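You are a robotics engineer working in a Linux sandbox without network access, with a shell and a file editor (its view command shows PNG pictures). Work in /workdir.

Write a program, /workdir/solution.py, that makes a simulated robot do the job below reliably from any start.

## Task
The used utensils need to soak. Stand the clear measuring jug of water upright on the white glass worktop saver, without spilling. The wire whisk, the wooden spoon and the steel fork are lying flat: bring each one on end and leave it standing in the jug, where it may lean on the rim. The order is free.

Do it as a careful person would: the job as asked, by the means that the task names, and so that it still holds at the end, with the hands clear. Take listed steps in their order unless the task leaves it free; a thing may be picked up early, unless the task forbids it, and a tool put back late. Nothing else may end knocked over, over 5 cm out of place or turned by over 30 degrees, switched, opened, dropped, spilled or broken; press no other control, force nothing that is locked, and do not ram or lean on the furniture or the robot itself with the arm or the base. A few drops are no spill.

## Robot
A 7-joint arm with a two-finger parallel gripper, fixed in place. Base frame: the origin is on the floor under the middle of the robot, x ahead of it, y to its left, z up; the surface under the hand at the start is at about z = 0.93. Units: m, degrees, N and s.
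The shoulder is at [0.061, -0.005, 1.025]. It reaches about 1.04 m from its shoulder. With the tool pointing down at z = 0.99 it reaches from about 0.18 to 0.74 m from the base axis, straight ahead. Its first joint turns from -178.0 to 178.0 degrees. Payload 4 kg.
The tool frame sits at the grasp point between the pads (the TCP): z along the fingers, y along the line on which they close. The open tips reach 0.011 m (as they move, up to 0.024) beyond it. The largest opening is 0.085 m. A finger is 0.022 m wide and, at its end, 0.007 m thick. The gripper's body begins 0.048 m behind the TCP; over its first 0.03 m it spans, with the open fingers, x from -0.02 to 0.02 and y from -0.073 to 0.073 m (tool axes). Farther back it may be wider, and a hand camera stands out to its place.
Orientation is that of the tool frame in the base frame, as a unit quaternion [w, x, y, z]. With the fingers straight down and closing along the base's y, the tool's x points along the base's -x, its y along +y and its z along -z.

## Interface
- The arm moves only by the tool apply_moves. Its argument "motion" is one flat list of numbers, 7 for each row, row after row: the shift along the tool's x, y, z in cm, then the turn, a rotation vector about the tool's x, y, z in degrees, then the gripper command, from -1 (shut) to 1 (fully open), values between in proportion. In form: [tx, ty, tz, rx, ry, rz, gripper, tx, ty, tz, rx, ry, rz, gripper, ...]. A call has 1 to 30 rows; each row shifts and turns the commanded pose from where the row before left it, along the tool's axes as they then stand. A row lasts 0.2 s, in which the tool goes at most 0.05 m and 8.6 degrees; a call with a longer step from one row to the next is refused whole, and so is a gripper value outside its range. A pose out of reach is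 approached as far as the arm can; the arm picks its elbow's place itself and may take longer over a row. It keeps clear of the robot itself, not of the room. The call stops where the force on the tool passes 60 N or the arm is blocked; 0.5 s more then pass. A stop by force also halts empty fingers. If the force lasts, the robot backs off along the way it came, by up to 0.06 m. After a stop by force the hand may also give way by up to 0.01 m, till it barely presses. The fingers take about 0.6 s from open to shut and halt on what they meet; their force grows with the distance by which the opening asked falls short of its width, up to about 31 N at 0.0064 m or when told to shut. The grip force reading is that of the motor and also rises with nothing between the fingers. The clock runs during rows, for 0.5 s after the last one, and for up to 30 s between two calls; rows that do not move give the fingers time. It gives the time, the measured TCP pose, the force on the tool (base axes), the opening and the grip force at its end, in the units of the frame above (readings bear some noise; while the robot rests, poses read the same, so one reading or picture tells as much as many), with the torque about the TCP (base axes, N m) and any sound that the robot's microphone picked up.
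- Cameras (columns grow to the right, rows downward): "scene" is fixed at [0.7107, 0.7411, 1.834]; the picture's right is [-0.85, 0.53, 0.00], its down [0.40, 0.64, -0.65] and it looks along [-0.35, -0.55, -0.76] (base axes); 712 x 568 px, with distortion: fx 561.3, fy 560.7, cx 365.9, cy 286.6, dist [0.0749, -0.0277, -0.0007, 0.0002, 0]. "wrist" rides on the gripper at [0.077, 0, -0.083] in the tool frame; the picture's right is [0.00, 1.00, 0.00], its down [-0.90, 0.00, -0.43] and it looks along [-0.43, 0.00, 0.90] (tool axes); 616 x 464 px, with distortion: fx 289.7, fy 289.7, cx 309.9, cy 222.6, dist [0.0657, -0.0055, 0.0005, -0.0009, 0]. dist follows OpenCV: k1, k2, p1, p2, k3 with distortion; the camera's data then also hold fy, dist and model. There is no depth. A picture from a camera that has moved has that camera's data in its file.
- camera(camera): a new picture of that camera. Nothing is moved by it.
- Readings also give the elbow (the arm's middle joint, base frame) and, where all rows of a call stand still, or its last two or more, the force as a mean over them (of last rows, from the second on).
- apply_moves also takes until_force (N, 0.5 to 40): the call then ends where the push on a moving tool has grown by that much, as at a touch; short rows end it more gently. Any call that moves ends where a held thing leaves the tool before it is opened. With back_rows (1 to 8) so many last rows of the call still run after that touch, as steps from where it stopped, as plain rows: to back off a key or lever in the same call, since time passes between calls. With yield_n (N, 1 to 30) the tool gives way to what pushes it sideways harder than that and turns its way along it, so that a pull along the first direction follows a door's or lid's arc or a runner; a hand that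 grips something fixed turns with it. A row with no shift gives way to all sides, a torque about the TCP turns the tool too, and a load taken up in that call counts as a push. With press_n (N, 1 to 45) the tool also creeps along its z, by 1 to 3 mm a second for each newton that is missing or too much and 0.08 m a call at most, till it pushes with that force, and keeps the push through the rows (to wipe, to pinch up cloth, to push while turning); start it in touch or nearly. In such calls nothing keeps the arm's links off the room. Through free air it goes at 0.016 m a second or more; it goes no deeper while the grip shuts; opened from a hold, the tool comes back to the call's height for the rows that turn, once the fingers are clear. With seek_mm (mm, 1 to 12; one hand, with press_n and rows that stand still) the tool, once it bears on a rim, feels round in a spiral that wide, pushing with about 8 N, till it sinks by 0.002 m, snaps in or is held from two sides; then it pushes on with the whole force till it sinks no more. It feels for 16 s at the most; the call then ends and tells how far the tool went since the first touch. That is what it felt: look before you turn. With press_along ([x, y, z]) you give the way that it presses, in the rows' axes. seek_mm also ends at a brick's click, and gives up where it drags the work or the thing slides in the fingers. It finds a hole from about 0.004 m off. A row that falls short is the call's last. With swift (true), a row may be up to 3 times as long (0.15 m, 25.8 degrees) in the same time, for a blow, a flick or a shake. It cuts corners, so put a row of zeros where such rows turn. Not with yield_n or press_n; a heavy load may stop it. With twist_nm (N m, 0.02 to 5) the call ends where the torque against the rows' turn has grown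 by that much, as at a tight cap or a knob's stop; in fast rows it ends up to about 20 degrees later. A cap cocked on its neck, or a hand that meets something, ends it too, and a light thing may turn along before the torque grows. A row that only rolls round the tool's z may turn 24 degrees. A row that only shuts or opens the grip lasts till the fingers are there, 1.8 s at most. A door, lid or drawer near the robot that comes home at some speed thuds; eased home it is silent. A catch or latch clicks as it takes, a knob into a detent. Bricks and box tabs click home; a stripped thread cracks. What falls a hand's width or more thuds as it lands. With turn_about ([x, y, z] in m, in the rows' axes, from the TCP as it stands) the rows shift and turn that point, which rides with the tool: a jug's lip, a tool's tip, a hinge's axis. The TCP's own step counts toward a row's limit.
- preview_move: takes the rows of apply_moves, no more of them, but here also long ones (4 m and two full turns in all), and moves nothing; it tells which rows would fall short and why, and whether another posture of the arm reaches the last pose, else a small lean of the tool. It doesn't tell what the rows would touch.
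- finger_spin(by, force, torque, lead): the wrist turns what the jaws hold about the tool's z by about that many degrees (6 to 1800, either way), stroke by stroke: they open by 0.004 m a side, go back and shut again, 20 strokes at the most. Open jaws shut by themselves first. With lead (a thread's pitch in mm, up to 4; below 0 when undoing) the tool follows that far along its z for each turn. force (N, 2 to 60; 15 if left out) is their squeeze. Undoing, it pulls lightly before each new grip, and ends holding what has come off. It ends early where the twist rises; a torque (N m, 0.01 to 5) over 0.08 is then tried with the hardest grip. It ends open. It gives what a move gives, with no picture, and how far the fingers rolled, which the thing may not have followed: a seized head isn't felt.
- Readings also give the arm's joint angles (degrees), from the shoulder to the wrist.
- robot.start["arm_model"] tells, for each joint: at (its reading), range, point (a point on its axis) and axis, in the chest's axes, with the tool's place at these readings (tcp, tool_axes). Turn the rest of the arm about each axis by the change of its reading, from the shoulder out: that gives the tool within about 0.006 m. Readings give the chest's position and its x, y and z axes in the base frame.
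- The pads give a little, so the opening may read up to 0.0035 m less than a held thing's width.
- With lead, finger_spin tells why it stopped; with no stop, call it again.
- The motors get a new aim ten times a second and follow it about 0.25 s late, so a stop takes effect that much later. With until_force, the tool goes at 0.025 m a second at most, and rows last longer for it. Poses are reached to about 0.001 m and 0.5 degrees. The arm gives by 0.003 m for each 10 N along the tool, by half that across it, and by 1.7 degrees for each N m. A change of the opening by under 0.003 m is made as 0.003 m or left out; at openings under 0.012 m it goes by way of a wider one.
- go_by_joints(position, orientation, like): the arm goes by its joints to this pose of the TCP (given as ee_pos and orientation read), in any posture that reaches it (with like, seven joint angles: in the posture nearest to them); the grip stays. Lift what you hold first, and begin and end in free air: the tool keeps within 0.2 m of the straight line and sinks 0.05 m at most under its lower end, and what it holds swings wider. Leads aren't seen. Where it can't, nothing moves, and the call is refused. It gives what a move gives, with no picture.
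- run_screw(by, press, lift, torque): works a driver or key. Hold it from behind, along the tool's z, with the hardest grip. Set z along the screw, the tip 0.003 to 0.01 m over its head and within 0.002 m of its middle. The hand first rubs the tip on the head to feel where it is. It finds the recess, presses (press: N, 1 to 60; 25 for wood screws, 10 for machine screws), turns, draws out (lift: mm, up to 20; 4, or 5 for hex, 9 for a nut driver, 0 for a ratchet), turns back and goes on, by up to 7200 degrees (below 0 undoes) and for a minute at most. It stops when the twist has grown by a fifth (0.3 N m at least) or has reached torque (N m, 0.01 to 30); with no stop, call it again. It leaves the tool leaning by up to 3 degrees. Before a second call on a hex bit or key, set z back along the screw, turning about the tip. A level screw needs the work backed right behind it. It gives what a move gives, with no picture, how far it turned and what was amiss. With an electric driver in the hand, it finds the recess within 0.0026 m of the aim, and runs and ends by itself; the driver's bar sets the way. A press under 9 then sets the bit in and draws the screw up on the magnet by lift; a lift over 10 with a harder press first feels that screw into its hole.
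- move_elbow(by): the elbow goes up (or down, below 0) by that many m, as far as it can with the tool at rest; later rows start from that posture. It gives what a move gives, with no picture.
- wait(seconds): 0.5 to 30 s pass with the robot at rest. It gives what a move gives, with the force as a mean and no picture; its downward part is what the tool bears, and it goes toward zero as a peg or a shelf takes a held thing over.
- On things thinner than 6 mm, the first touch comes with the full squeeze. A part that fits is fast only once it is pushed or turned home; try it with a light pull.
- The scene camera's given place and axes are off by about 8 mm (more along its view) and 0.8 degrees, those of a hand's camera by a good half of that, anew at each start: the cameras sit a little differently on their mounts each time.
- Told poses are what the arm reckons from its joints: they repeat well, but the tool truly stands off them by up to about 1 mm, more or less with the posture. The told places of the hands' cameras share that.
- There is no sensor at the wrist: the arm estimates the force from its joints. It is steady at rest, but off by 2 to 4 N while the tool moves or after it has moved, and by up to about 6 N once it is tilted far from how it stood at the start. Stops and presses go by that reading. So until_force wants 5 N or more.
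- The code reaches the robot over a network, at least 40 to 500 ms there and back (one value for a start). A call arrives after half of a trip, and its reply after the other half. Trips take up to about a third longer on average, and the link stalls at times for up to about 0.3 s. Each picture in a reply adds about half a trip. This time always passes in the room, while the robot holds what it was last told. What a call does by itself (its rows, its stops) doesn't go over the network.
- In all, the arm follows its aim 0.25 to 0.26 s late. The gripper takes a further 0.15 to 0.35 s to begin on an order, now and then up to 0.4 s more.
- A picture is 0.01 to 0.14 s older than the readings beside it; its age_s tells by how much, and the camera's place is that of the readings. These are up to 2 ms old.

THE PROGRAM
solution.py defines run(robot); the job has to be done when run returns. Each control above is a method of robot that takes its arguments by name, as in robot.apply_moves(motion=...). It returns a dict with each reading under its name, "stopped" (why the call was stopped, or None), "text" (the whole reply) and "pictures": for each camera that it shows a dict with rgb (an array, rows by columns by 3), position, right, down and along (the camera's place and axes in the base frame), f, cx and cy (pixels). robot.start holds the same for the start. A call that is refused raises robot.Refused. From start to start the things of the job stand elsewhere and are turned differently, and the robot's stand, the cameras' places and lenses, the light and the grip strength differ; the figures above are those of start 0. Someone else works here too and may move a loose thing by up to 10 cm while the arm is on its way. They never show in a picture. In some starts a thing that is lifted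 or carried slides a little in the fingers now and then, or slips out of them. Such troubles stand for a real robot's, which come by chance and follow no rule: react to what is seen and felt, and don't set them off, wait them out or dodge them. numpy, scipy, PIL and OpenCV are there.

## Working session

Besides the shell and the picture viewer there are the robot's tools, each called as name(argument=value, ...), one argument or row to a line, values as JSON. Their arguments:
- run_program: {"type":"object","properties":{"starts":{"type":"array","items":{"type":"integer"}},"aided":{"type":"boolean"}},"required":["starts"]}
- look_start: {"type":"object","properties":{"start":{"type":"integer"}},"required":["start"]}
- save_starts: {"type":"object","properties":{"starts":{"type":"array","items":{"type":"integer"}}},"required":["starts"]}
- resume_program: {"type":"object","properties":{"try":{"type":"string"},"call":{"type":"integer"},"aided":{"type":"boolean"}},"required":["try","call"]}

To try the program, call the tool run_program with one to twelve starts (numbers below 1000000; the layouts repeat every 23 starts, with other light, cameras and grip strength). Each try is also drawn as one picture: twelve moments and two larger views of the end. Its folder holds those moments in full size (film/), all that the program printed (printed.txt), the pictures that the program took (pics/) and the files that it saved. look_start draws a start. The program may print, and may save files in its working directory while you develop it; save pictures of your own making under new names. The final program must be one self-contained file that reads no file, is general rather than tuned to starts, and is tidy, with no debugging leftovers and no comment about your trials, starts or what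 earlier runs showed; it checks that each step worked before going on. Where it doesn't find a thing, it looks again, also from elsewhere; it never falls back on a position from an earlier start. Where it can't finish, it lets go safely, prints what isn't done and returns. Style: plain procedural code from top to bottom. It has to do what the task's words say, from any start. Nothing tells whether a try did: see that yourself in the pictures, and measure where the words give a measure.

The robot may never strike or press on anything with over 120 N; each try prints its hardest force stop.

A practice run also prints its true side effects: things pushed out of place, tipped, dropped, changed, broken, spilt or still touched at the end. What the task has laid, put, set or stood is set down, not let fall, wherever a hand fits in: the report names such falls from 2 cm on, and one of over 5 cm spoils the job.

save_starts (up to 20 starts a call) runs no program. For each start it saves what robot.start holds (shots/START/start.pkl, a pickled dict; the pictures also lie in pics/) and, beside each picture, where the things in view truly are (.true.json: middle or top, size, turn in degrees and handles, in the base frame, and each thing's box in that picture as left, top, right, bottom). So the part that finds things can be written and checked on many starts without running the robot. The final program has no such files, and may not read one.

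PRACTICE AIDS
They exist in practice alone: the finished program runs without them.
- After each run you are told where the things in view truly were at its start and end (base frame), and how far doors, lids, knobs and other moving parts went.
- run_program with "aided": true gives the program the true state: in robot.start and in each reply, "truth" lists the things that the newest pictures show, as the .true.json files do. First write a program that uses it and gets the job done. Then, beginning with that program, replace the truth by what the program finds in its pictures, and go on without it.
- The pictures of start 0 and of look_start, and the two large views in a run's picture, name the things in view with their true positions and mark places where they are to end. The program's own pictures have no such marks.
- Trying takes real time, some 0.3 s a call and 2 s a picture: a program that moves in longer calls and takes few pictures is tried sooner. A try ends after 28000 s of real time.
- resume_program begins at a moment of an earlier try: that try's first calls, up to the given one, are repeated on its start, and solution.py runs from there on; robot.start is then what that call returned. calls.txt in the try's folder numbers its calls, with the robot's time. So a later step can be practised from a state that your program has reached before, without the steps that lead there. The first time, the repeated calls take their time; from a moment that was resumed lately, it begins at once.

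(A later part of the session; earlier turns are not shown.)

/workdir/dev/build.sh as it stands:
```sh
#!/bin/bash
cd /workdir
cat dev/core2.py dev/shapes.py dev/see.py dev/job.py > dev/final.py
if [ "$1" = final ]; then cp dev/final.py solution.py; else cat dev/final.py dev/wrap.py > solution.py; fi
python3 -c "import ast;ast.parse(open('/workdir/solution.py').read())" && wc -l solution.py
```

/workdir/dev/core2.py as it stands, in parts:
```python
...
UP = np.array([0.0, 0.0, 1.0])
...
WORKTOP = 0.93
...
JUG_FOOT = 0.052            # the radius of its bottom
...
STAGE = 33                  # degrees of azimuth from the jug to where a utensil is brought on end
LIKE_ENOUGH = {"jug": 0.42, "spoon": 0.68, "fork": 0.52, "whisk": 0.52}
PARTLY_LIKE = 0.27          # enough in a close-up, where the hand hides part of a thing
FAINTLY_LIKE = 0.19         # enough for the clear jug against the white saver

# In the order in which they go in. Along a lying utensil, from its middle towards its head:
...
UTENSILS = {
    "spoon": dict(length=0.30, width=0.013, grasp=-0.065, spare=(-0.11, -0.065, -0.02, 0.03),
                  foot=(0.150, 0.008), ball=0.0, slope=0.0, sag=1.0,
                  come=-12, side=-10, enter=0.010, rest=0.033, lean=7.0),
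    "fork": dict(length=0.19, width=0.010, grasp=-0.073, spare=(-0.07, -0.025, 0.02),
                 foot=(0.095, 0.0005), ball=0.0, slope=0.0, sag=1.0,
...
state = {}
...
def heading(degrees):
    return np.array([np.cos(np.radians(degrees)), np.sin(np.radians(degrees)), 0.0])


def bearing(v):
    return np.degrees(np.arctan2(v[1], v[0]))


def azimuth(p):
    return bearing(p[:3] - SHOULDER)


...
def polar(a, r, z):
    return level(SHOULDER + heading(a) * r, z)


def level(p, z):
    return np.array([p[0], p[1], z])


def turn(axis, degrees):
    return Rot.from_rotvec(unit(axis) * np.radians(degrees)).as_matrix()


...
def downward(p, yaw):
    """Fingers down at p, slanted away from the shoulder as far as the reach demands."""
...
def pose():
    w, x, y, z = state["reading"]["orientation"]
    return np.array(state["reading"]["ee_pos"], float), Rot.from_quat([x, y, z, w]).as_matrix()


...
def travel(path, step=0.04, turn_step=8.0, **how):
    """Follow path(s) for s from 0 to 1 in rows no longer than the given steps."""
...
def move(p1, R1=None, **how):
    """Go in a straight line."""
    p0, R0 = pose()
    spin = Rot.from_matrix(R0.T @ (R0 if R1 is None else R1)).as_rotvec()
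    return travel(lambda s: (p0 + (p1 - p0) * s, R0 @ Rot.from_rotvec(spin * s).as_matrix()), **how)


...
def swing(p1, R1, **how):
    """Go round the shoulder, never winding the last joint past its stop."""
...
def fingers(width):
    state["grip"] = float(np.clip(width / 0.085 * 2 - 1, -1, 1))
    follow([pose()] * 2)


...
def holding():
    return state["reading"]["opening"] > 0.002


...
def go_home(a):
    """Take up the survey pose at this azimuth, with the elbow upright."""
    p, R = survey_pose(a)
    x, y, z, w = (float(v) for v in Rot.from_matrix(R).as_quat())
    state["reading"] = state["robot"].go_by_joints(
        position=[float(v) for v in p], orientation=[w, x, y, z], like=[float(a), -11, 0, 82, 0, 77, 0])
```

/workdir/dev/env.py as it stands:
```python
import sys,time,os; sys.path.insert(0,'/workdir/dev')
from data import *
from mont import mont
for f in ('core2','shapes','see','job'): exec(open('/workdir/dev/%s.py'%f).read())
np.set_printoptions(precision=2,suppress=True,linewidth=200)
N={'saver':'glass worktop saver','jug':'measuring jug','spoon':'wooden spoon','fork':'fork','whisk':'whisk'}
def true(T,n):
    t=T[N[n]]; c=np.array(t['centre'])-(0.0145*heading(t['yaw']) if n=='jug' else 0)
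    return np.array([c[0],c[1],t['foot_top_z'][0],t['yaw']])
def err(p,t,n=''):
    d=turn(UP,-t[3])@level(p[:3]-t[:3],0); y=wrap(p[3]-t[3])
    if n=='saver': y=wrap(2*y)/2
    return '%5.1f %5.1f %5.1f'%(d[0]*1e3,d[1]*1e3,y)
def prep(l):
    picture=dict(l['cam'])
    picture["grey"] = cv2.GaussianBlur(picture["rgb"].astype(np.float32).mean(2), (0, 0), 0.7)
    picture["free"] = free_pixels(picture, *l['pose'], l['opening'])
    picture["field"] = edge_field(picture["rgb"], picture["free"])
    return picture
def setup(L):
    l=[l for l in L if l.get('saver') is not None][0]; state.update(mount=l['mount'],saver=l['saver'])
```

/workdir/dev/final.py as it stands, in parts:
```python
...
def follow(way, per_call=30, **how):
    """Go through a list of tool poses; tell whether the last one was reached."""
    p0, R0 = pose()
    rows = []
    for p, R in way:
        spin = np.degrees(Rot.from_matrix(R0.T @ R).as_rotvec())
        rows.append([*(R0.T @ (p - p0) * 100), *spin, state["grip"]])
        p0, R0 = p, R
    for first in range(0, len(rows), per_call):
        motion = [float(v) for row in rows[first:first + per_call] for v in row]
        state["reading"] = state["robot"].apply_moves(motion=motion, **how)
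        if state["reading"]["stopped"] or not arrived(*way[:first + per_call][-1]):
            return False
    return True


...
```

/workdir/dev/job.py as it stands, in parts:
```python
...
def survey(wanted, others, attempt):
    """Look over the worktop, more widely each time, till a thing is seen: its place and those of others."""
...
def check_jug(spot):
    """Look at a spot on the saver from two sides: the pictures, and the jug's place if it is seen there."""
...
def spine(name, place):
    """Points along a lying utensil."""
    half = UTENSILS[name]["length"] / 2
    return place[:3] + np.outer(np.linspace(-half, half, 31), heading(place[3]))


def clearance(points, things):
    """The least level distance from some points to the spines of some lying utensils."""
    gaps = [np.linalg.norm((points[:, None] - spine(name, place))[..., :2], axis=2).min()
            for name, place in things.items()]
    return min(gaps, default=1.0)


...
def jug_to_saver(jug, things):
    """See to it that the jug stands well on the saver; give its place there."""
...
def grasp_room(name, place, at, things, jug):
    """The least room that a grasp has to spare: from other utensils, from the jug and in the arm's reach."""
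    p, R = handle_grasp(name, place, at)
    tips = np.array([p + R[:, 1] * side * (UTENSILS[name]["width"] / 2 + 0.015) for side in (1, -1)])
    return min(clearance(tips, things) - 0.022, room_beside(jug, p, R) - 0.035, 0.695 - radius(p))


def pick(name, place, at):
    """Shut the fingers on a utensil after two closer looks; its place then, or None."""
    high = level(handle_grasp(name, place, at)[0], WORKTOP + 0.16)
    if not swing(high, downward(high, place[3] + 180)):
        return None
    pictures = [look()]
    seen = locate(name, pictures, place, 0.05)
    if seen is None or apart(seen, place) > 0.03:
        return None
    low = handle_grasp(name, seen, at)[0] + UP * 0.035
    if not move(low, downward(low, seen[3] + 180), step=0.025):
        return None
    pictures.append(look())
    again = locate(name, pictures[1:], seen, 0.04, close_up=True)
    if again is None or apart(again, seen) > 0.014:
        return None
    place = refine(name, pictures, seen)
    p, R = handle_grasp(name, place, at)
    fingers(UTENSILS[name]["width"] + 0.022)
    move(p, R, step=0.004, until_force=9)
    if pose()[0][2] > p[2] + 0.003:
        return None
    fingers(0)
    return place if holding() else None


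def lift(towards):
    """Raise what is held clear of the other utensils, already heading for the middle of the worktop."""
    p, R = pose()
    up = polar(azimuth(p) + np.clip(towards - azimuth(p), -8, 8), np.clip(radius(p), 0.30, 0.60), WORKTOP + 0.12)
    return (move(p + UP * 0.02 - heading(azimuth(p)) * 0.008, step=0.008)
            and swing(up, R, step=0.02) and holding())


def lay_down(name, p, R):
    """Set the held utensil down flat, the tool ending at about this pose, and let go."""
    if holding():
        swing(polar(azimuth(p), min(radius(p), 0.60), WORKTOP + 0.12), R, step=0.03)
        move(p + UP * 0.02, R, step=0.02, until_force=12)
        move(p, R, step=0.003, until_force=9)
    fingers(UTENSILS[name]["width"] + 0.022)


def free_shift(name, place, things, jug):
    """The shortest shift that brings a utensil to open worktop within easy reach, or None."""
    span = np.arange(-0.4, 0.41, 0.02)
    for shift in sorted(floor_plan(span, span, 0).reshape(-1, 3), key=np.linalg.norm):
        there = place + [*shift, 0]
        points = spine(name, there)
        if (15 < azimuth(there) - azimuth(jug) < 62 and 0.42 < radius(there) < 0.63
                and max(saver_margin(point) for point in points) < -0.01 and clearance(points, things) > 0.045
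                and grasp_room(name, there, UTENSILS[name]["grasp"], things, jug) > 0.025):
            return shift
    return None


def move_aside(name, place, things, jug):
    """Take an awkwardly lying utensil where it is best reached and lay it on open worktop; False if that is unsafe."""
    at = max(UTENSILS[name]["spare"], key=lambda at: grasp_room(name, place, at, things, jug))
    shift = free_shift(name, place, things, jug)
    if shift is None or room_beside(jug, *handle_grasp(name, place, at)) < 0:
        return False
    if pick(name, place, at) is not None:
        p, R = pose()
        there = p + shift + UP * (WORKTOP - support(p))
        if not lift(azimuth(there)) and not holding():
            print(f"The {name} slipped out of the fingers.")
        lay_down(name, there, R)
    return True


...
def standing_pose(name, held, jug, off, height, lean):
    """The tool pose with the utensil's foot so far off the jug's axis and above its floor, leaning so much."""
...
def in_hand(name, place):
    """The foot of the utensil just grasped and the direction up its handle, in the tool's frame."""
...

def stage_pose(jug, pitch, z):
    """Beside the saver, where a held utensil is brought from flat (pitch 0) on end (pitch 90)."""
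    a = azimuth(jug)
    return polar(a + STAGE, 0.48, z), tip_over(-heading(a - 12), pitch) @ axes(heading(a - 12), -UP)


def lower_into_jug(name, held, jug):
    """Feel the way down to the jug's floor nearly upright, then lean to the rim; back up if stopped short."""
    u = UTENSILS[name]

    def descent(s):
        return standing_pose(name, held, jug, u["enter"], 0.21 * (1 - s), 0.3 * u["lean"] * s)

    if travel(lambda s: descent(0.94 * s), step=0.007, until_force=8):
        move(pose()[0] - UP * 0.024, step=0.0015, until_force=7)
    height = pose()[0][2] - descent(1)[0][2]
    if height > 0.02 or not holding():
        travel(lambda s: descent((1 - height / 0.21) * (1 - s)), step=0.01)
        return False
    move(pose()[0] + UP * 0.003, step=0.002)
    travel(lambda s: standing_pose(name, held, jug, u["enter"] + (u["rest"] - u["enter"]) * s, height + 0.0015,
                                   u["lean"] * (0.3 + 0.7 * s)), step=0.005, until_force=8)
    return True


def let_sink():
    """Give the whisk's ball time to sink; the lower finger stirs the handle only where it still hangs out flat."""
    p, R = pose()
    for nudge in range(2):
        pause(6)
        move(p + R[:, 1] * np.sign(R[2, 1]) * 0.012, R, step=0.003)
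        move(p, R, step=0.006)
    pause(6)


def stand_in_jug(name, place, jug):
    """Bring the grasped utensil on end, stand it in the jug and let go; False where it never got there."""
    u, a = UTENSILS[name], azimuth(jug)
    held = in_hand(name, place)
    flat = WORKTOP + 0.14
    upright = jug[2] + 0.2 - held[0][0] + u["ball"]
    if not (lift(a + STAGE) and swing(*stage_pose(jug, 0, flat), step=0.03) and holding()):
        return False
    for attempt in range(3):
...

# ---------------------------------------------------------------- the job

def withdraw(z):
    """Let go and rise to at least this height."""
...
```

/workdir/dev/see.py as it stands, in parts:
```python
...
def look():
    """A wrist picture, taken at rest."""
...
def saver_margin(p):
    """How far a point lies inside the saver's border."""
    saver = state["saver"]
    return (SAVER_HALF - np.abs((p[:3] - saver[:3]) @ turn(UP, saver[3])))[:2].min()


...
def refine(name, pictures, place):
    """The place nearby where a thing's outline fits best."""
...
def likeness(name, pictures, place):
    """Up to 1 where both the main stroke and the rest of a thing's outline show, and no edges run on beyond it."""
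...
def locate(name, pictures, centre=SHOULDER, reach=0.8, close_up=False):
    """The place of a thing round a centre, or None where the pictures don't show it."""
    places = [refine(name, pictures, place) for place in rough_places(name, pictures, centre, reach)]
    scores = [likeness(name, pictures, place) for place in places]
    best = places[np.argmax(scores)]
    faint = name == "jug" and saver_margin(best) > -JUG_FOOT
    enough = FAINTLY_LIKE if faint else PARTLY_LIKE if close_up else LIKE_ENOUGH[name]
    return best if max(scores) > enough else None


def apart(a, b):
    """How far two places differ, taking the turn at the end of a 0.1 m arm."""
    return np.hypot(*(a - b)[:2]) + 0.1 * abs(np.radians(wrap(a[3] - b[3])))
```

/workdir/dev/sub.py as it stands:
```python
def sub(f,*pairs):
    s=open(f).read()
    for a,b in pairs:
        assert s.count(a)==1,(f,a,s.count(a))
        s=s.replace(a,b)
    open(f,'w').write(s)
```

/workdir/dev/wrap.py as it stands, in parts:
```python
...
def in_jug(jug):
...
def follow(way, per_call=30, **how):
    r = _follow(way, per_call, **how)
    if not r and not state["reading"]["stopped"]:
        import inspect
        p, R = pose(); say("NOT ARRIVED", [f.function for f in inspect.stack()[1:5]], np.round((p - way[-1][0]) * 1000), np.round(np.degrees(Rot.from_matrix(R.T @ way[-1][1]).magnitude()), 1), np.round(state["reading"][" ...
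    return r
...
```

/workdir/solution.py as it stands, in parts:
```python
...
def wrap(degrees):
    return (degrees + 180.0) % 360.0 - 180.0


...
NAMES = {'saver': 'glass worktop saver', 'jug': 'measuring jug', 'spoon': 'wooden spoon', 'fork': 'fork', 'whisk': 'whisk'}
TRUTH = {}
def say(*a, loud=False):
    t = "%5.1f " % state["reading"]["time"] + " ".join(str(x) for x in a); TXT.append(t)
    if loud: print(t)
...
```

```bash
cd /workdir && python3 - <<'E'
exec(open('dev/sub.py').read())
sub('dev/core2.py',('''PARTLY_LIKE = 0.27          # enough in a close-up, where the hand hides part of a thing
FAINTLY_LIKE = 0.19         # enough for the clear jug against the white saver
''','''FAINTLY_LIKE = 0.2          # enough where the hand hides part of a thing, or for the clear jug on the white saver
'''))
sub('dev/see.py',('''    faint = name == "jug" and saver_margin(best) > -JUG_FOOT
    enough = FAINTLY_LIKE if faint else PARTLY_LIKE if close_up else LIKE_ENOUGH[name]
    return best if max(scores) > enough else None
''','''    faint = close_up or (name == "jug" and saver_margin(best) > -JUG_FOOT)
    return best if max(scores) > (FAINTLY_LIKE if faint else LIKE_ENOUGH[name]) else None
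'''))
s=open('dev/job.py').read()
def between(a,b): i=s.index(a); return s[i:s.index(b,i)]
sub('dev/job.py',
('''    again = locate(name, pictures[1:], seen, 0.04, close_up=True)
    if again is None or apart(again, seen) > 0.014:
''','''    if likeness(name, pictures[1:], refine(name, pictures[1:], seen)) < FAINTLY_LIKE:
'''),
(between('def lay_down(','def free_shift('),'''def lay_down(name, p, R, span):
    """Set the held utensil down and let go at this pose; the arc of this span brings a drooping one flat."""
    def arc_down(s):
        angle = np.radians(70 * (1 - s))
        q = p + UP * (0.02 + 1.1 * span * np.sin(angle)) - level(R[:, 0], 0) * span * (1 - np.cos(angle))
        return q, downward(q, bearing(R[:, 0]))

    if holding():
        swing(*arc_down(0), step=0.03)
        travel(arc_down, step=0.01, until_force=12)
        move(p, R, step=0.003, until_force=9)
    fingers(UTENSILS[name]["width"] + 0.022)


'''),
('lay_down(name, there, R)','lay_down(name, there, R, 0.09)'),
(between('def lower_into_jug(','def let_sink('),'''def lower_into_jug(name, held, jug):
    """Feel the way down to the jug's floor nearly upright, then lean to the rim; back up if the floor is not met."""
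    u = UTENSILS[name]

    def descent(s):
        return standing_pose(name, held, jug, u["enter"], 0.21 * (1 - s), 0.3 * u["lean"] * s)

    if travel(lambda s: descent(0.94 * s), step=0.007, until_force=8):
        move(pose()[0] - UP * 0.032, step=0.0015, until_force=7)
    height = pose()[0][2] - descent(1)[0][2]
    if not (-0.017 < height < 0.02 and holding()):
        travel(lambda s: descent((1 - height / 0.21) * (1 - s)), step=0.01)
        return False
    move(pose()[0] + UP * 0.003, step=0.002)
    travel(lambda s: standing_pose(name, held, jug, u["enter"] + (u["rest"] - u["enter"]) * s, height + 0.0015,
                                   u["lean"] * (0.3 + 0.7 * s)), step=0.005, until_force=8)
    return True


'''),
(between('def stand_in_jug(','# ---------------------------------------------------------------- the job'),'''def let_go(name, back):
    """Open the fingers round a standing utensil and draw the hand away."""
    if UTENSILS[name]["ball"]:
        fingers(0.085)
        let_sink()
    else:
        fingers(0.04)
    p, R = pose()
    move(p - R[:, 2] * 0.05 + UP * 0.005, step=0.006, until_force=8)
    move(p - R[:, 2] * 0.05 + UP * 0.08 + back * 0.10, step=0.03)


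def stand_in_jug(name, place, jug):
    """Bring the grasped utensil on end, stand it in the jug and let go; False where it never got there."""
    u, a = UTENSILS[name], azimuth(jug)
    held = in_hand(name, place)
    flat = WORKTOP + 0.14
    upright = jug[2] + 0.2 - held[0][0] + u["ball"]
    if not (lift(a + STAGE) and swing(*stage_pose(jug, 0, flat), step=0.03) and holding()
            and swing(*stage_pose(jug, 55, flat + 0.6 * (upright - flat)), step=0.03) and holding()):
        return False
    picture = look()
    seen = locate("jug", [picture], jug, 0.12)
    if seen is None or not sits_true(name, held, picture):
        return False
    if np.hypot(*(seen - jug)[:2]) > 0.008:
        jug = seen
    if not (swing(*stage_pose(jug, 90, upright), step=0.03) and holding()):
        return False
    p, R = standing_pose(name, held, jug, u["enter"], 0.21, 0)
    back = -heading(a + u["come"])
    swing(p + back * 0.08, R, step=0.03)
    if holding() and move(p, R, step=0.02) and holding() and lower_into_jug(name, held, jug):
        let_go(name, back)
        return True
    move(p + back * 0.12, R, step=0.02)
    swing(*stage_pose(jug, 90, upright), step=0.03)
    return False


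def utensil_to_jug(name, lying, jug):
    """Stand one utensil in the jug: whether that worked, and the jug's place."""
    u = UTENSILS[name]
    stood = False
    for attempt in range(14):
        place, things = survey(name, [other for other in lying if other != name], attempt)
        if place is None:
            if not stood:
                print(f"The {name} is not seen lying anywhere within reach.")
            return stood, jug
        stood = False
        if grasp_room(name, place, u["grasp"], things, jug) < 0 or clearance(spine(name, place), things) < 0.012:
            if not move_aside(name, place, things, jug):
                print(f"The {name} lies where the hand cannot take it safely.")
                break
            withdraw(WORKTOP + 0.14)
            continue
        place = pick(name, place, u["grasp"])
        if place is None:
            print(f"The {name} could not be gripped where seen.")
            withdraw(WORKTOP + 0.14)
            continue
        p, R = pose()
        stood = stand_in_jug(name, place, jug)
        swing(*stage_pose(jug, 0, WORKTOP + 0.29), step=0.03)
        if not stood:
            print(f"The {name}", "is laid down for a new grip." if holding() else "slipped out of the fingers.")
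            lay_down(name, p, R, u["foot"][0] + u["ball"] - u["grasp"])
            withdraw(WORKTOP + 0.14)
        go_home(azimuth(jug) + 20)
        pictures, jug = check_jug(jug[:3])
        if jug is None or saver_margin(jug) < JUG_FOOT:
            jug = jug_to_saver(jug, {})
        if stood and locate(name, pictures, jug, 0.4) is None:
            return True, jug
    return False, jug


'''),
('def stage_pose(','''def sits_true(name, held, picture):
    return True


def stage_pose('''))
E
cat > dev/inject.py <<'E'

TURNS = {"spoon": [15, 28, 45, 65], "fork": [14, 22, 35, 55], "whisk": [13, 20, 32, 48]}
VETO = True
_stage, _sij, _sits = stage_pose, stand_in_jug, sits_true
def stand_in_jug(name, place, jug):
    state["inject"] = (name, TURNS[name].pop(0)) if TURNS[name] else None
    state["injected"] = state["inject"]
    return _sij(name, place, jug)
def sits_true(name, held, picture):
    r = _sits(name, held, picture); say("sits", name, state["injected"], r, loud=not VETO)
    return False if VETO and state["injected"] else r
def stage_pose(jug, pitch, z):
    if pitch == 55 and state.get("inject"):
        name, th = state.pop("inject"); u = UTENSILS[name]; L = u["foot"][0] + u["ball"] - u["grasp"]
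        swing(*_stage(jug, 55, z), step=0.03)
        p, R = _stage(jug, 90, WORKTOP + L + 0.08); swing(p, R, step=0.03)
        p = polar(azimuth(jug) + 14, 0.42, p[2]); swing(p, R, step=0.03)
        move(p - UP * 0.11, step=0.004, until_force=7)
        p, R = pose(); c = p + R[:, 2] * 0.018
        travel(lambda s: (c + R @ turn([0, 1, 0], -th * s) @ [0, 0, -0.018], R @ turn([0, 1, 0], -th * s)), turn_step=3)
        move(pose()[0] + UP * 0.07, step=0.01)
    return _stage(jug, pitch, z)
_lay = lay_down
def lay_down(name, p, R, span):
    _lay(name, p, R, span); t = TRUTH[NAMES[name]]
    say("laid", name, np.round((pose()[0] - p) * 1000), t["foot_top_z"], loud=abs(pose()[0][2] - p[2]) > 0.003)
E
dev/build.sh && cat dev/inject.py >> solution.py
```

```text
1029 solution.py
```

run_program(
  starts=[103,111,122],
  aided=true,
)

```text
start 103: the program ran to its end; ended at 1040 s after 447 calls; force stops 0; side effects: none; picture: runs/040_start103/film.png
truly, at the start (base frame, m): measuring jug middle [0.416, -0.139, 1.002], turned -71.0 degrees; glass worktop saver middle [0.718, -0.225, 0.933], turned -179.0 degrees; whisk middle [0.449, 0.079, 0.957], turned -178.0 degrees; wooden spoon middle [0.508, 0.265, 0.938], turned -14.0 degrees; fork middle [0.384, 0.575, 0.935], turned 2.0 degrees
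truly, at the end (base frame, m): measuring jug middle [0.718, -0.211, 1.009], turned 35.0 degrees; glass worktop saver middle [0.718, -0.225, 0.933], turned -179.0 degrees; whisk middle [0.449, 0.079, 0.957], turned -178.0 degrees; wooden spoon middle [0.75, -0.242, 1.089], turned 150.0 degrees; fork middle [0.62, 0.29, 0.935], turned -49.0 degrees; mug middle [0.582, 0.6, 0.976], turned 180.0 degrees
truly, parts that move: upper microwave door turns from 0 (shut) to 100 (open) degrees: 0 at the start, 0 to 0 on the way, 0 at the end; upper microwave power dial turns from 0 (shut) to 180 (open) degrees: 180 at the start, 180 to 180 on the way, 180 at the end; lower microwave door turns from 0 (shut) to 100 (open) degrees: 0 at the start, 0 to 0 on the way, 0 at the end; lower microwave power dial turns from 0 (shut) to 180 (open) degrees: 180 at the start, 180 to 180 on the way, 180 at the end; blind slat turns from -2 (shut) to 62 (open) degrees: 0 at the start, 0 to 0 on the way, 0 at the end; blind slat turns from -2 (shut) to 62 (open) degrees: 0 at the start, 0 to 0 on the way, 0 at the end; blind slat turns from -2 (shut) to 62 (open) degrees: 0 at the start, 0 to 0 on the way, 0 at the end; blind slat turns from -2 (shut) to 62 (open) degrees: 0 at the start, 0 to 0 on the way, 0 at the end
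ARRIVED ['travel', 'move', 'stage_pose', 'stand_in_jug'] [ 1.  1. 33.] 0.2 [ -18.   33.  -78.  145.  107.  118. -148.] time: 416.9
ee_pos: [0.4799, -0.0342, 1.1476]
orientation: [0.189, 0.681, -0.189, 0.681]
contact_force: [1.3, 2.9, -1.0]
torque: [0.05, 0.21, -0.57]
opening: 0.0119
grasp_force: 32.8
joint angles: [-1
426.1 < stand_in_jug spoon False [0.525 0.119 1.239] open 0.0119
The spoon is laid down for a new grip.
524.9 NOT ARRIVED ['travel', 'move', 'stage_pose', 'stand_in_jug'] [ 1. -1. 36.] 0.3 [ -19.   32.  -79.  145.  107.  117. -148.] time: 524.9
ee_pos: [0.4792, -0.0355, 1.1505]
orientation: [0.187, 0.681, -0.191, 0.682]
contact_force: [-1.7, 5.2, 2.0]
torque: [-0.09, 0.11, -0.63]
opening: 0.0119
grasp_force: 32.5
joint angles: [-
535.1 < stand_in_jug spoon False [0.526 0.118 1.239] open 0.0119
The spoon is laid down for a new grip.
731.0 NOT ARRIVED ['travel', 'move', 'stage_pose', 'stand_in_jug'] [ 2.  1. 84.] 0.0 [ -20.   33.  -80.  145.  108.  118. -147.] time: 731.0
ee_pos: [0.4805, -0.0348, 1.1523]
orientation: [0.186, 0.682, -0.186, 0.682]
contact_force: [-0.8, 3.1, -0.3]
torque: [0.03, 0.19, -0.49]
opening: 0.0087
grasp_force: 32.9
joint angles: [-
738.6 < stand_in_jug fork False [0.526 0.117 1.211] open 0.0087
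The fork is laid down for a new grip.
807.7 < pick fork False [0.316 0.574 0.99 ] open 0.0853
The fork could not be gripped where seen.
858.0 < move_aside fork True [0.445 0.413 0.956] open 0.0319
915.6 NOT ARRIVED ['travel', 'move', 'stage_pose', 'stand_in_jug'] [ 2.  1. 79.] 0.6 [ -18.   33.  -78.  145.  106.  118. -148.] time: 915.6
ee_pos: [0.4803, -0.0338, 1.1471]
orientation: [0.19, 0.683, -0.191, 0.679]
contact_force: [0.6, 4.9, -0.1]
torque: [0.18, 0.37, -0.66]
opening: 0.0087
grasp_force: 32.3
joint angles: [-17
922.9 < stand_in_jug fork False [0.525 0.119 1.21 ] open 0.0087
The fork is laid down for a new grip.
1015.2 NOT ARRIVED ['travel', 'move', 'stage_pose', 'stand_in_jug'] [ 2.  1. 80.] 0.2 [ -18.   33.  -78.  145.  107.  118. -148.] time: 1015.2
ee_pos: [0.4803, -0.0344, 1.1476]
orientation: [0.189, 0.681, -0.189, 0.681]
contact_force: [0.2, 6.2, -1.0]
torque: [0.02, 0.15, -0.91]
opening: 0.0087
grasp_force: 32.6
joint angles: [-
1023.4 < stand_in_jug fork False [0.526 0.118 1.211] open 0.0087
The fork is laid down for a new grip.
1026.9 STOP 2: the held thing left the tool; t [0.562 0.358 1.162]
Stopped: row 1 steps farther than a row can; nothing moved
Not done: fork, whisk
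1033.7 END  | sp r49 a-8 z2..301 L10

start 111: the program ran to its end; ended at 1602 s after 690 calls; force stops 0; side effects: none; picture: runs/040_start111/film.png
truly, at the start (base frame, m): measuring jug middle [0.434, -0.139, 1.002], turned 87.0 degrees; glass worktop saver middle [0.718, -0.175, 0.933], turned -179.0 degrees; whisk middle [0.453, 0.136, 0.957], turned -3.0 degrees; wooden spoon middle [0.41, 0.301, 0.938], turned 168.0 degrees; fork middle [0.448, 0.514, 0.935], turned 178.0 degrees; upper microwave door middle [0.564, -0.516, 1.314], turned to 0.0 degrees (shut 0.0, open 100.0); lower microwave door middle [0.525, -0.513, 1.062], turned to 0.0 degrees (shut 0.0, open 100.0)
truly, at the end (base frame, m): measuring jug middle [0.746, -0.169, 1.009], turned 40.0 degrees; glass worktop saver middle [0.718, -0.175, 0.933], turned -179.0 degrees; whisk middle [0.758, -0.155, 1.065], turned -134.0 degrees; wooden spoon middle [0.783, -0.192, 1.09], turned 172.0 degrees; fork middle [0.721, -0.132, 1.035], turned -75.0 degrees
truly, parts that move: upper microwave door turns from 0 (shut) to 100 (open) degrees: 0 at the start, 0 to 0 on the way, 0 at the end; lower microwave door turns from 0 (shut) to 100 (open) degrees: 0 at the start, 0 to 0 on the way, 0 at the end; upper microwave timer dial turns from 0 (shut) to 300 (open) degrees: 0 at the start, 0 to 0 on the way, 0 at the end; lower microwave power dial turns from 0 (shut) to 180 (open) degrees: 180 at the start, 180 to 180 on the way, 180 at the end; lower microwave timer dial turns from 0 (shut) to 300 (open) degrees: 0 at the start, 0 to 0 on the way, 0 at the end; blind slat turns from -2 (shut) to 62 (open) degrees: 0 at the start, 0 to 0 on the way, 0 at the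 end; blind slat turns from -2 (shut) to 62 (open) degrees: 0 at the start, 0 to 0 on the way, 0 at the end; blind slat turns from -2 (shut) to 62 (open) degrees: 0 at the start, 0 to 0 on the way, 0 at the end
rip.
569.6 in hand spoon [0.6 0.  6.3] call 253
658.4 NOT ARRIVED ['travel', 'move', 'stage_pose', 'stand_in_jug'] [ 1.  1. 76.] 0.5 [ -12.   33.  -77.  145.  106.  118. -149.] time: 658.4
ee_pos: [0.4809, -0.005, 1.1444]
orientation: [0.168, 0.688, -0.168, 0.686]
contact_force: [-3.0, -2.0, 4.7]
torque: [-0.08, 0.67, 0.59]
opening: 0.0088
grasp_force: 35.6
joint angles: [-1
666.4 < stand_in_jug fork False [0.516 0.148 1.212] open 0.0088
The fork is laid down for a new grip.
758.0 NOT ARRIVED ['travel', 'move', 'stage_pose', 'stand_in_jug'] [ 2. -0. 84.] 0.2 [ -16.   33.  -80.  145.  108.  118. -147.] time: 758.0
ee_pos: [0.4818, -0.007, 1.1517]
orientation: [0.163, 0.687, -0.165, 0.688]
contact_force: [-2.4, -1.6, 3.0]
torque: [-0.03, 0.59, 0.57]
opening: 0.0088
grasp_force: 34.8
joint angles: [-1
766.6 < stand_in_jug fork False [0.516 0.148 1.212] open 0.0088
The fork is laid down for a new grip.
854.5 NOT ARRIVED ['travel', 'move', 'stage_pose', 'stand_in_jug'] [ 2.  0. 80.] 0.3 [ -15.   33.  -79.  145.  107.  117. -148.] time: 854.5
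ee_pos: [0.482, -0.0062, 1.148]
orientation: [0.164, 0.69, -0.167, 0.685]
contact_force: [-4.4, -3.2, 2.6]
torque: [-0.1, 0.46, 0.78]
opening: 0.0088
grasp_force: 34.5
joint angles: [-15.0
863.2 < stand_in_jug fork False [0.517 0.149 1.21 ] open 0.0088
The fork is laid down for a new grip.
949.4 NOT ARRIVED ['travel', 'move', 'stage_pose', 'stand_in_jug'] [ 1.  1. 79.] 0.4 [ -14.   33.  -78.  145.  107.  118. -148.] time: 949.4
ee_pos: [0.481, -0.0053, 1.1474]
orientation: [0.166, 0.688, -0.166, 0.687]
contact_force: [-3.9, -1.2, 2.9]
torque: [-0.12, 0.49, 0.32]
opening: 0.0088
grasp_force: 34.2
joint angles: [-1
959.4 < stand_in_jug fork False [0.517 0.149 1.211] open 0.0088
The fork is laid down for a new grip.
1150.5 < stand_in_jug whisk False [0.517 0.149 1.246] open 0.0204
The whisk is laid down for a new grip.
1258.8 < stand_in_jug whisk False [0.517 0.148 1.248] open 0.0204
The whisk is laid down for a new grip.
1368.1 < stand_in_jug whisk False [0.516 0.148 1.248] open 0.0204
The whisk is laid down for a new grip.
1449.2 STOP : the held thing left the tool; th [0.378 0.117 1.028]
1450.6 < stand_in_jug whisk False [0.378 0.117 1.028] open 0.0
The whisk slipped out of the fingers.
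1458.0 laid whisk [147.   4. 266.] [0.93, 0.983]
1524.8 in hand whisk [-0.9 -1.2 11.1] call 665
Done: the jug is on the saver with all three utensils in it.
1595.7 END  | sp r49 a2 z3..302 L7 | fo r51 a121 z3..193 | wh r34 a63 z-12..268 L33

start 122: the program ran to its end; ended at 1512 s after 698 calls; force stops 0; side effects: none; picture: runs/040_start122/film.png
truly, at the start (base frame, m): measuring jug middle [0.31, -0.082, 1.002], turned 172.0 degrees; glass worktop saver middle [0.65, -0.158, 0.933], turned -7.0 degrees; whisk middle [0.45, 0.15, 0.957], turned 180.0 degrees; wooden spoon middle [0.349, 0.297, 0.938], turned -162.0 degrees; fork middle [0.26, 0.491, 0.935], turned -74.0 degrees
truly, at the end (base frame, m): measuring jug middle [0.661, -0.145, 1.009], turned 39.0 degrees; glass worktop saver middle [0.65, -0.158, 0.933], turned -7.0 degrees; whisk middle [0.686, -0.126, 1.095], turned -141.0 degrees; wooden spoon middle [0.695, -0.177, 1.088], turned 150.0 degrees; fork middle [0.637, -0.107, 1.035], turned -74.0 degrees
truly, parts that move: upper microwave door turns from 0 (shut) to 100 (open) degrees: 0 at the start, 0 to 0 on the way, 0 at the end; lower microwave door turns from 0 (shut) to 100 (open) degrees: 0 at the start, 0 to 0 on the way, 0 at the end; lower microwave power dial turns from 0 (shut) to 180 (open) degrees: 180 at the start, 180 to 180 on the way, 180 at the end; blind slat turns from -2 (shut) to 62 (open) degrees: 0 at the start, 0 to 0 on the way, 0 at the end; blind slat turns from -2 (shut) to 62 (open) degrees: 0 at the start, 0 to 0 on the way, 0 at the end; blind slat turns from -2 (shut) to 62 (open) degrees: 0 at the start, 0 to 0 on the way, 0 at the end; blind slat turns from -2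 (shut) to 62 (open) degrees: 0 at the start, 0 to 0 on the way, 0 at the end; blind slat turns from -2 (shut) to 62 (open) degrees: 0 at the start, 0 to 0 on the way, 0 at the end
ce: [-3.6, 0.5, 1.1]
torque: [-0.08, 0.06, 0.43]
opening: 0.0121
grasp_force: 41.3
joint angles: [-1
444.9 < stand_in_jug spoon False [0.515 0.152 1.238] open 0.0121
The spoon is laid down for a new grip.
618.2 NOT ARRIVED ['travel', 'move', 'stage_pose', 'stand_in_jug'] [ 2.  1. 80.] 0.3 [ -14.   33.  -78.  145.  107.  118. -148.] time: 618.2
ee_pos: [0.4817, -0.0045, 1.1476]
orientation: [0.165, 0.688, -0.164, 0.687]
contact_force: [-4.8, 1.3, 0.4]
torque: [-0.04, 0.03, 0.36]
opening: 0.0088
grasp_force: 41.8
joint angles: [-1
624.9 < stand_in_jug fork False [0.515 0.151 1.21 ] open 0.0088
The fork is laid down for a new grip.
709.9 NOT ARRIVED ['travel', 'move', 'stage_pose', 'stand_in_jug'] [ 2.  0. 79.] 0.5 [ -15.   33.  -79.  145.  107.  118. -148.] time: 709.9
ee_pos: [0.4815, -0.0048, 1.1473]
orientation: [0.163, 0.69, -0.165, 0.686]
contact_force: [-3.4, -0.4, 1.3]
torque: [-0.01, 0.04, 0.63]
opening: 0.0088
grasp_force: 41.1
joint angles: [-1
717.2 < stand_in_jug fork False [0.516 0.151 1.21 ] open 0.0088
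The fork is laid down for a new grip.
803.2 NOT ARRIVED ['travel', 'move', 'stage_pose', 'stand_in_jug'] [ 1.  1. 80.] 0.3 [ -14.   33.  -78.  145.  107.  117. -148.] time: 803.2
ee_pos: [0.4808, -0.0037, 1.148]
orientation: [0.164, 0.688, -0.165, 0.687]
contact_force: [-3.5, -1.4, 1.5]
torque: [0.07, 0.13, 0.67]
opening: 0.0088
grasp_force: 41.6
joint angles: [-13
812.1 < stand_in_jug fork False [0.517 0.15  1.21 ] open 0.0088
The fork is laid down for a new grip.
898.4 NOT ARRIVED ['travel', 'move', 'stage_pose', 'stand_in_jug'] [ 3.  0. 80.] 0.5 [ -15.   33.  -79.  145.  107.  117. -148.] time: 898.4
ee_pos: [0.4827, -0.0046, 1.148]
orientation: [0.164, 0.689, -0.165, 0.686]
contact_force: [-3.6, -0.2, 1.2]
torque: [-0.02, 0.05, 0.51]
opening: 0.0088
grasp_force: 42.0
joint angles: [-1
908.1 < stand_in_jug fork False [0.516 0.15  1.21 ] open 0.0088
The fork is laid down for a new grip.
1083.4 < stand_in_jug whisk False [0.515 0.151 1.248] open 0.0205
The whisk is laid down for a new grip.
1173.9 < stand_in_jug whisk False [0.515 0.15  1.249] open 0.0205
The whisk is laid down for a new grip.
1265.0 < stand_in_jug whisk False [0.516 0.15  1.247] open 0.0205
The whisk is laid down for a new grip.
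1354.5 < stand_in_jug whisk False [0.516 0.15  1.247] open 0.0205
The whisk is laid down for a new grip.
Done: the jug is on the saver with all three utensils in it.
1505.9 END  | sp r51 a-11 z2..299 L12 | fo r49 a119 z3..193 | wh r46 a53 z27..288 L47
```

```bash
cd /workdir
tail -32 runs/040_start122/trace.txt | cut -c1-160 | sed 's/| fo [^|]*//; s/apply_moves/am/'; python3 dev/hand_data.py
```

```text
1405.0 > pick whisk call 655
1412.3 locate whisk pick #111 0.72 next 0.48 err 0.5 0.3 0.6 
1422.2 < pick whisk True [0.535 0.146 0.955] open 0.0205
1422.2     q [ 16  30  -2  83   1  67 -17]
1422.2 > stand_in_jug whisk call 664
1422.2 > lift  call 664
1424.9 < lift  True [0.532 0.156 1.05 ] open 0.0205
1424.9     q [ 17  26  -2  71   1  82 -17]
1430.2 locate jug stand_in_jug #113 0.55 next 0.00 err -0.7 -0.3 -0.6 
1430.2 sits whisk None True
1437.7 in hand whisk [0.1 0.5 1.3] call 673
1437.7    am [-2.  1.  1.]   | sp r51 a-9 z2..299 L11 | wh r8 a109 z12..308 L9
1446.4    am [-2.  2.  1.] stopped in row 14: t  | sp r51 a-9 z2..299 L11 | wh r8 a116 z-1..295 L9
1449.8    am [-2.  1. -0.]   | sp r51 a-9 z2..299 L11 | wh r8 a116 z2..298 L9
1450.8    am [-5. -1.  0.]   | sp r51 a-9 z2..299 L12 | wh r34 a67 z-4..284 L27
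1454.6 lowered whisk True foot z 0.2  | sp r51 a-9 z2..299 L12 | wh r34 a67 z-4..284 L27
1454.6    am [-5.  0.  0.]   | sp r51 a-9 z2..299 L12 | wh r50 a70 z23..281 L42
1456.6    wait [-5.  1. -0.]   | sp r51 a-9 z2..299 L11 | wh r48 a66 z22..281 L42
1463.2    am [-2.  1.  0.]   | sp r51 a-9 z2..299 L11 | wh r44 a67 z22..289 L39
1464.8    am [-4. -0.  2.]   | sp r51 a-9 z2..299 L11 | wh r48 a66 z23..281 L43
1465.8    wait [-4. -0.  2.]   | sp r51 a-9 z2..299 L11 | wh r47 a59 z24..284 L45
1472.4    am [-2.  1.  1.]   | sp r51 a-11 z2..299 L12 | wh r47 a52 z28..290 L48
1473.8    am [-4. -0.  2.]   | sp r51 a-11 z2..299 L12 | wh r46 a53 z27..288 L48
1475.0    wait [-4. -1.  2.]   | sp r51 a-11 z2..299 L12 | wh r46 a53 z27..288 L47
1481.7    am [-2. -1.  1.]   | sp r51 a-11 z2..299 L12 | wh r46 a53 z27..288 L47
1484.2    am [-4. -0.  2.]   | sp r51 a-11 z2..299 L12 | wh r46 a53 z27..288 L47
1485.8 < stand_in_jug whisk True [0.6   0.014 1.23 ] open 0.0847
1485.8     q [  46   24   14  104   92   82 -103]
1485.8    am [-1.  0.  0.]   | sp r51 a-11 z2..299 L12 | wh r46 a53 z27..288 L47
1500.3 locate jug check_jug #115 0.34 next 0.00 err -0.8 -0.6 145.6 
1500.3 locate whisk check_jug #115 0.50 next 0.39 err -193.3 -40.5 -132.1 NONE
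1505.9 END  | sp r51 a-11 z2..299 L12 | wh r46 a53 z27..288 L47
127
spoon 43 [-65.  -0.  16.] [-5.16  0.65 18.  ] [ 0  0  0  0  0  0  0  0  0  0  0  0  0  0  0  0  0  1  1  1  1  1  1  1  1  1  1  1  1  1  1  2  2  2  3  3  4  4  4  5  7 10 64]
fork 42 [-73.   0.  19.] [ 0.  0. 20.] [-1  0  0  0  0  0  0  0  0  0  0  0  0  0  0  0  0  0  0  0  0  0  0  0  0  0  0  0  1  1  1  1  1  2  2  2  3  4  6  7  8  9]
whisk 42 [-85.   0.  -3.] [-5.01 -1.69 10.  ] [-1 -1  0  0  0  0  0  0  0  0  0  0  0  0  0  0  0  0  0  1  1  1  1  1  1  1  1  1  2  2  2  3  3  4  4  5  5  5  7 10 16 21]
```

```bash
cd /workdir
cat dev/x_head.py; ls runs | grep -E "^0(2[5-9]|3[0-2])" | tr '\n' ' '; tail -22 runs/032*/solution.py | cut -c1-200
```

```text
JUG=None
def show(k):
    o=state["reading"]; T={t['name']:t for t in o['truth']}
    j=T['measuring jug']; c=np.array(j['centre'])-0.0145*heading(j['yaw']); c[2]=j['foot_top_z'][0]
    out=''
    for n in ('wooden spoon','fork','whisk'):
        t=T.get(n)
        if not t: continue
        d=turn(UP,-azimuth(c))@(np.array(t['centre'])-c)
        out+=" | %s r%.0f a%.0f z%.0f..%.0f"%(n[:2],np.hypot(*d[:2])*1000,bearing(d),*((np.array(t["foot_top_z"])-c[2])*1000))
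        if t.get('handles'):
            h=np.array(t["handles"][0])-t["centre"]; out+=" L%.0f"%np.degrees(np.arctan2(np.hypot(*h[:2]),h[2]))
    t=T['whisk']; p,R=pose()
    print(k,o['time'],o['opening'],np.round(o['contact_force']),out,np.round(R.T@(np.array(t['handles'][0])-p)*1000),(o['stopped'] or '')[:18])
def setup(robot):
    state.update(robot=robot, reading=robot.start, grip=-1.0)
    robot.camera(camera="scene"); robot.camera(camera="wrist"); state["reading"]=robot.wait(seconds=0.5); show('start')
def idle(n,s=0.5):
    for i in range(n): state["reading"]=state['robot'].wait(seconds=s); show('w')
def tr():
    T={t['name']:t for t in state["reading"]['truth']}
    j=T['measuring jug']; c=np.array(j['centre'])-0.0145*heading(j['yaw']); c[2]=j['foot_top_z'][0]
    t=T['whisk']; ax=unit(np.array(t['handles'][0])-t['centre'])
    return np.r_[c,j['yaw']],np.array(t['centre']),ax
def brief():
    jug,c,ax=tr(); b=c-ax*0.1-jug[:3]
    return "L%.0f/b%.0f"%(np.degrees(np.arccos(ax[2])),b[2]*1000-48.5)
def regrasp():
    jug,c,ax=tr(); a=azimuth(jug)
    R=axes(ax,heading(a-36)); p=c+ax*0.085
    move(p-R[:,2]*0.05,R,step=0.01); move(p,R,step=0.01); fingers(0)
    jug,c,ax=tr(); p,R=pose()
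    return R.T@(c-ax*0.1-p),R.T@ax
def spose(held,jug,off,height,lean,side=54,come=-36):
    a=azimuth(jug); foot,axis=held; sd=heading(a+side)
    R = axes(tip_over(sd, lean) @ UP, heading(a + come)) @ axes(axis, [0, 0, 1]).T
    return jug[:3] + sd * off + UP * (JUG_FLOOR + 0.0445 + height) - R @ foot, R
def watch(n):
    o=[]
    for i in range(n):
        follow([pose()]); o.append(brief())
    return ' '.join(o)
def reseat(held,jug,lean,off,side,h=0.001):
    move(pose()[0]+UP*0.025,step=0.01)
    move(*spose(held,jug,-0.008,0.03,8,side),step=0.008,turn_step=4)
    move(*spose(held,jug,-0.008,h,8,side),step=0.008)
    move(*spose(held,jug,off,h,lean,side),step=0.005,turn_step=3)
def release(prof):
    state['grip']=1.0; p,R=pose()
    follow([(p-R[:,2]*d,R) for d in prof])
def where():
    jug,c,ax=tr(); return "a%.0f"%wrap(bearing(ax)-azimuth(jug))
025_start1 026_start1 027_start1 028_start1 029_start1 030_start1 031_start1 032_start1 def run(robot):
    setup(robot)
    def full():
        jug,c,ax=tr(); p,R=pose()
        return brief()+" y%.0f"%((R.T@(c+ax*0.085-p))[1]*1000)
    def sunk(): return tr()[2][2]>np.cos(np.radians(35))
    def obs(n=14):
        t0=state['reading']['time']
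        for i in range(n):
            if sunk() and i>0: break
            follow([pose()])
        return "%.0fs %s"%(state['reading']['time']-t0,full())
    p,R=pose()
    for k in range(10):
        if k==0: state['grip']=1.0; follow([pose()])
        else:
            jug,c,ax=tr(); h=R.T@(c+ax*0.085-p)
            move(p+R@np.array([0,h[1]+0.040,h[2]-0.003]),R,step=0.004); move(p,R,step=0.015)
        s=full(); fingers(0.06); s+=' | shut '+full(); fingers(0.085); s+=' | open '+full()+' | '+obs()
        fingers(0.06); s+=' | shut '+full(); fingers(0.085); s+=' | open '+full()
        print(s)
    show('end')
```

```bash
cd /workdir && python3 - <<'E'
exec(open('dev/sub.py').read())
s=open('dev/job.py').read()
def between(a,b): i=s.index(a); return s[i:s.index(b,i)]
sub('dev/job.py',('''    if holding():
        swing(*arc_down(0), step=0.03)
        travel(arc_down, step=0.01, until_force=12)
        move(p, R, step=0.003, until_force=9)
''','''    if holding() and swing(*arc_down(0), step=0.03):
        travel(arc_down, step=0.01, until_force=12)
    if holding():
        move(p, R, step=0.004, until_force=9)
'''),
(between('def let_sink(','def let_go('),'''def hangs_out(picture):
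    return False


def let_sink():
    """Give the whisk's ball time to sink; where it stays up, take the handle again and set it down anew."""
    p, R = pose()
    for attempt in range(5):
        pause(7)
        if not hangs_out(look()):
            return
        print("The whisk hangs on the rim and is set down anew.")
        move(p + R[:, 0] * 0.02, R, step=0.004)
        fingers(0)
        move(p - R[:, 0] * 0.006, R, step=0.002, until_force=7)
        move(pose()[0] + UP * 0.002)
        fingers(0.085)


'''))
sub('dev/wrap.py',('''np.round(state["reading"]["joint angles"]), state["reading"]["text"][:200], loud=True)''','''np.round(state["reading"]["joint angles"]), loud=True)'''))
E
cat > dev/inject.py <<'E'

TURNS = {"spoon": [16, 28], "fork": [], "whisk": [14, 26]}
VETO = True
_inh, _sits = in_hand, sits_true
def in_hand(name, place):
    r = _inh(name, place); th = state["injected"] = TURNS[name].pop(0) if TURNS[name] else None
    if th:
        p, R = pose(); c = p + R[:, 2] * 0.018; move(p + UP * 0.05, step=0.01)
        R1 = R @ turn([0, 1, 0], -th); move(c + UP * 0.05 - R1[:, 2] * 0.018, R1, turn_step=4)
        move(c + UP * 0.003 - R1[:, 2] * 0.018, R1, step=0.004, until_force=8); move(pose()[0] + UP * 0.12, step=0.01)
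    return r
def sits_true(name, held, picture):
    r = _sits(name, held, picture); say("sits", name, state["injected"], r, loud=not VETO and bool(state["injected"]))
    return False if VETO and state["injected"] else r
_lay = lay_down
def lay_down(name, p, R, span):
    h = holding(); _lay(name, p, R, span); t = TRUTH[NAMES[name]]
    say("laid", name, np.round((pose()[0] - p) * 1000), t["foot_top_z"], loud=h and abs(pose()[0][2] - p[2]) > 0.003)
E
cat > dev/rehang.py <<'E'

_pause = pause; HN = [0]
def hang_look(): return look()
def pause(seconds):
    if seconds == 7 and HN[0] in (0, 2):
        return
    if seconds == 7: hang_look()
    _pause(seconds)
def hangs_out(picture):
    HN[0] += 1; say("hang", HN[0], in_jug(state["jug"]), loud=True)
    return HN[0] < 4
E
dev/build.sh && cat dev/inject.py dev/rehang.py >> solution.py
```

```text
1038 solution.py
```

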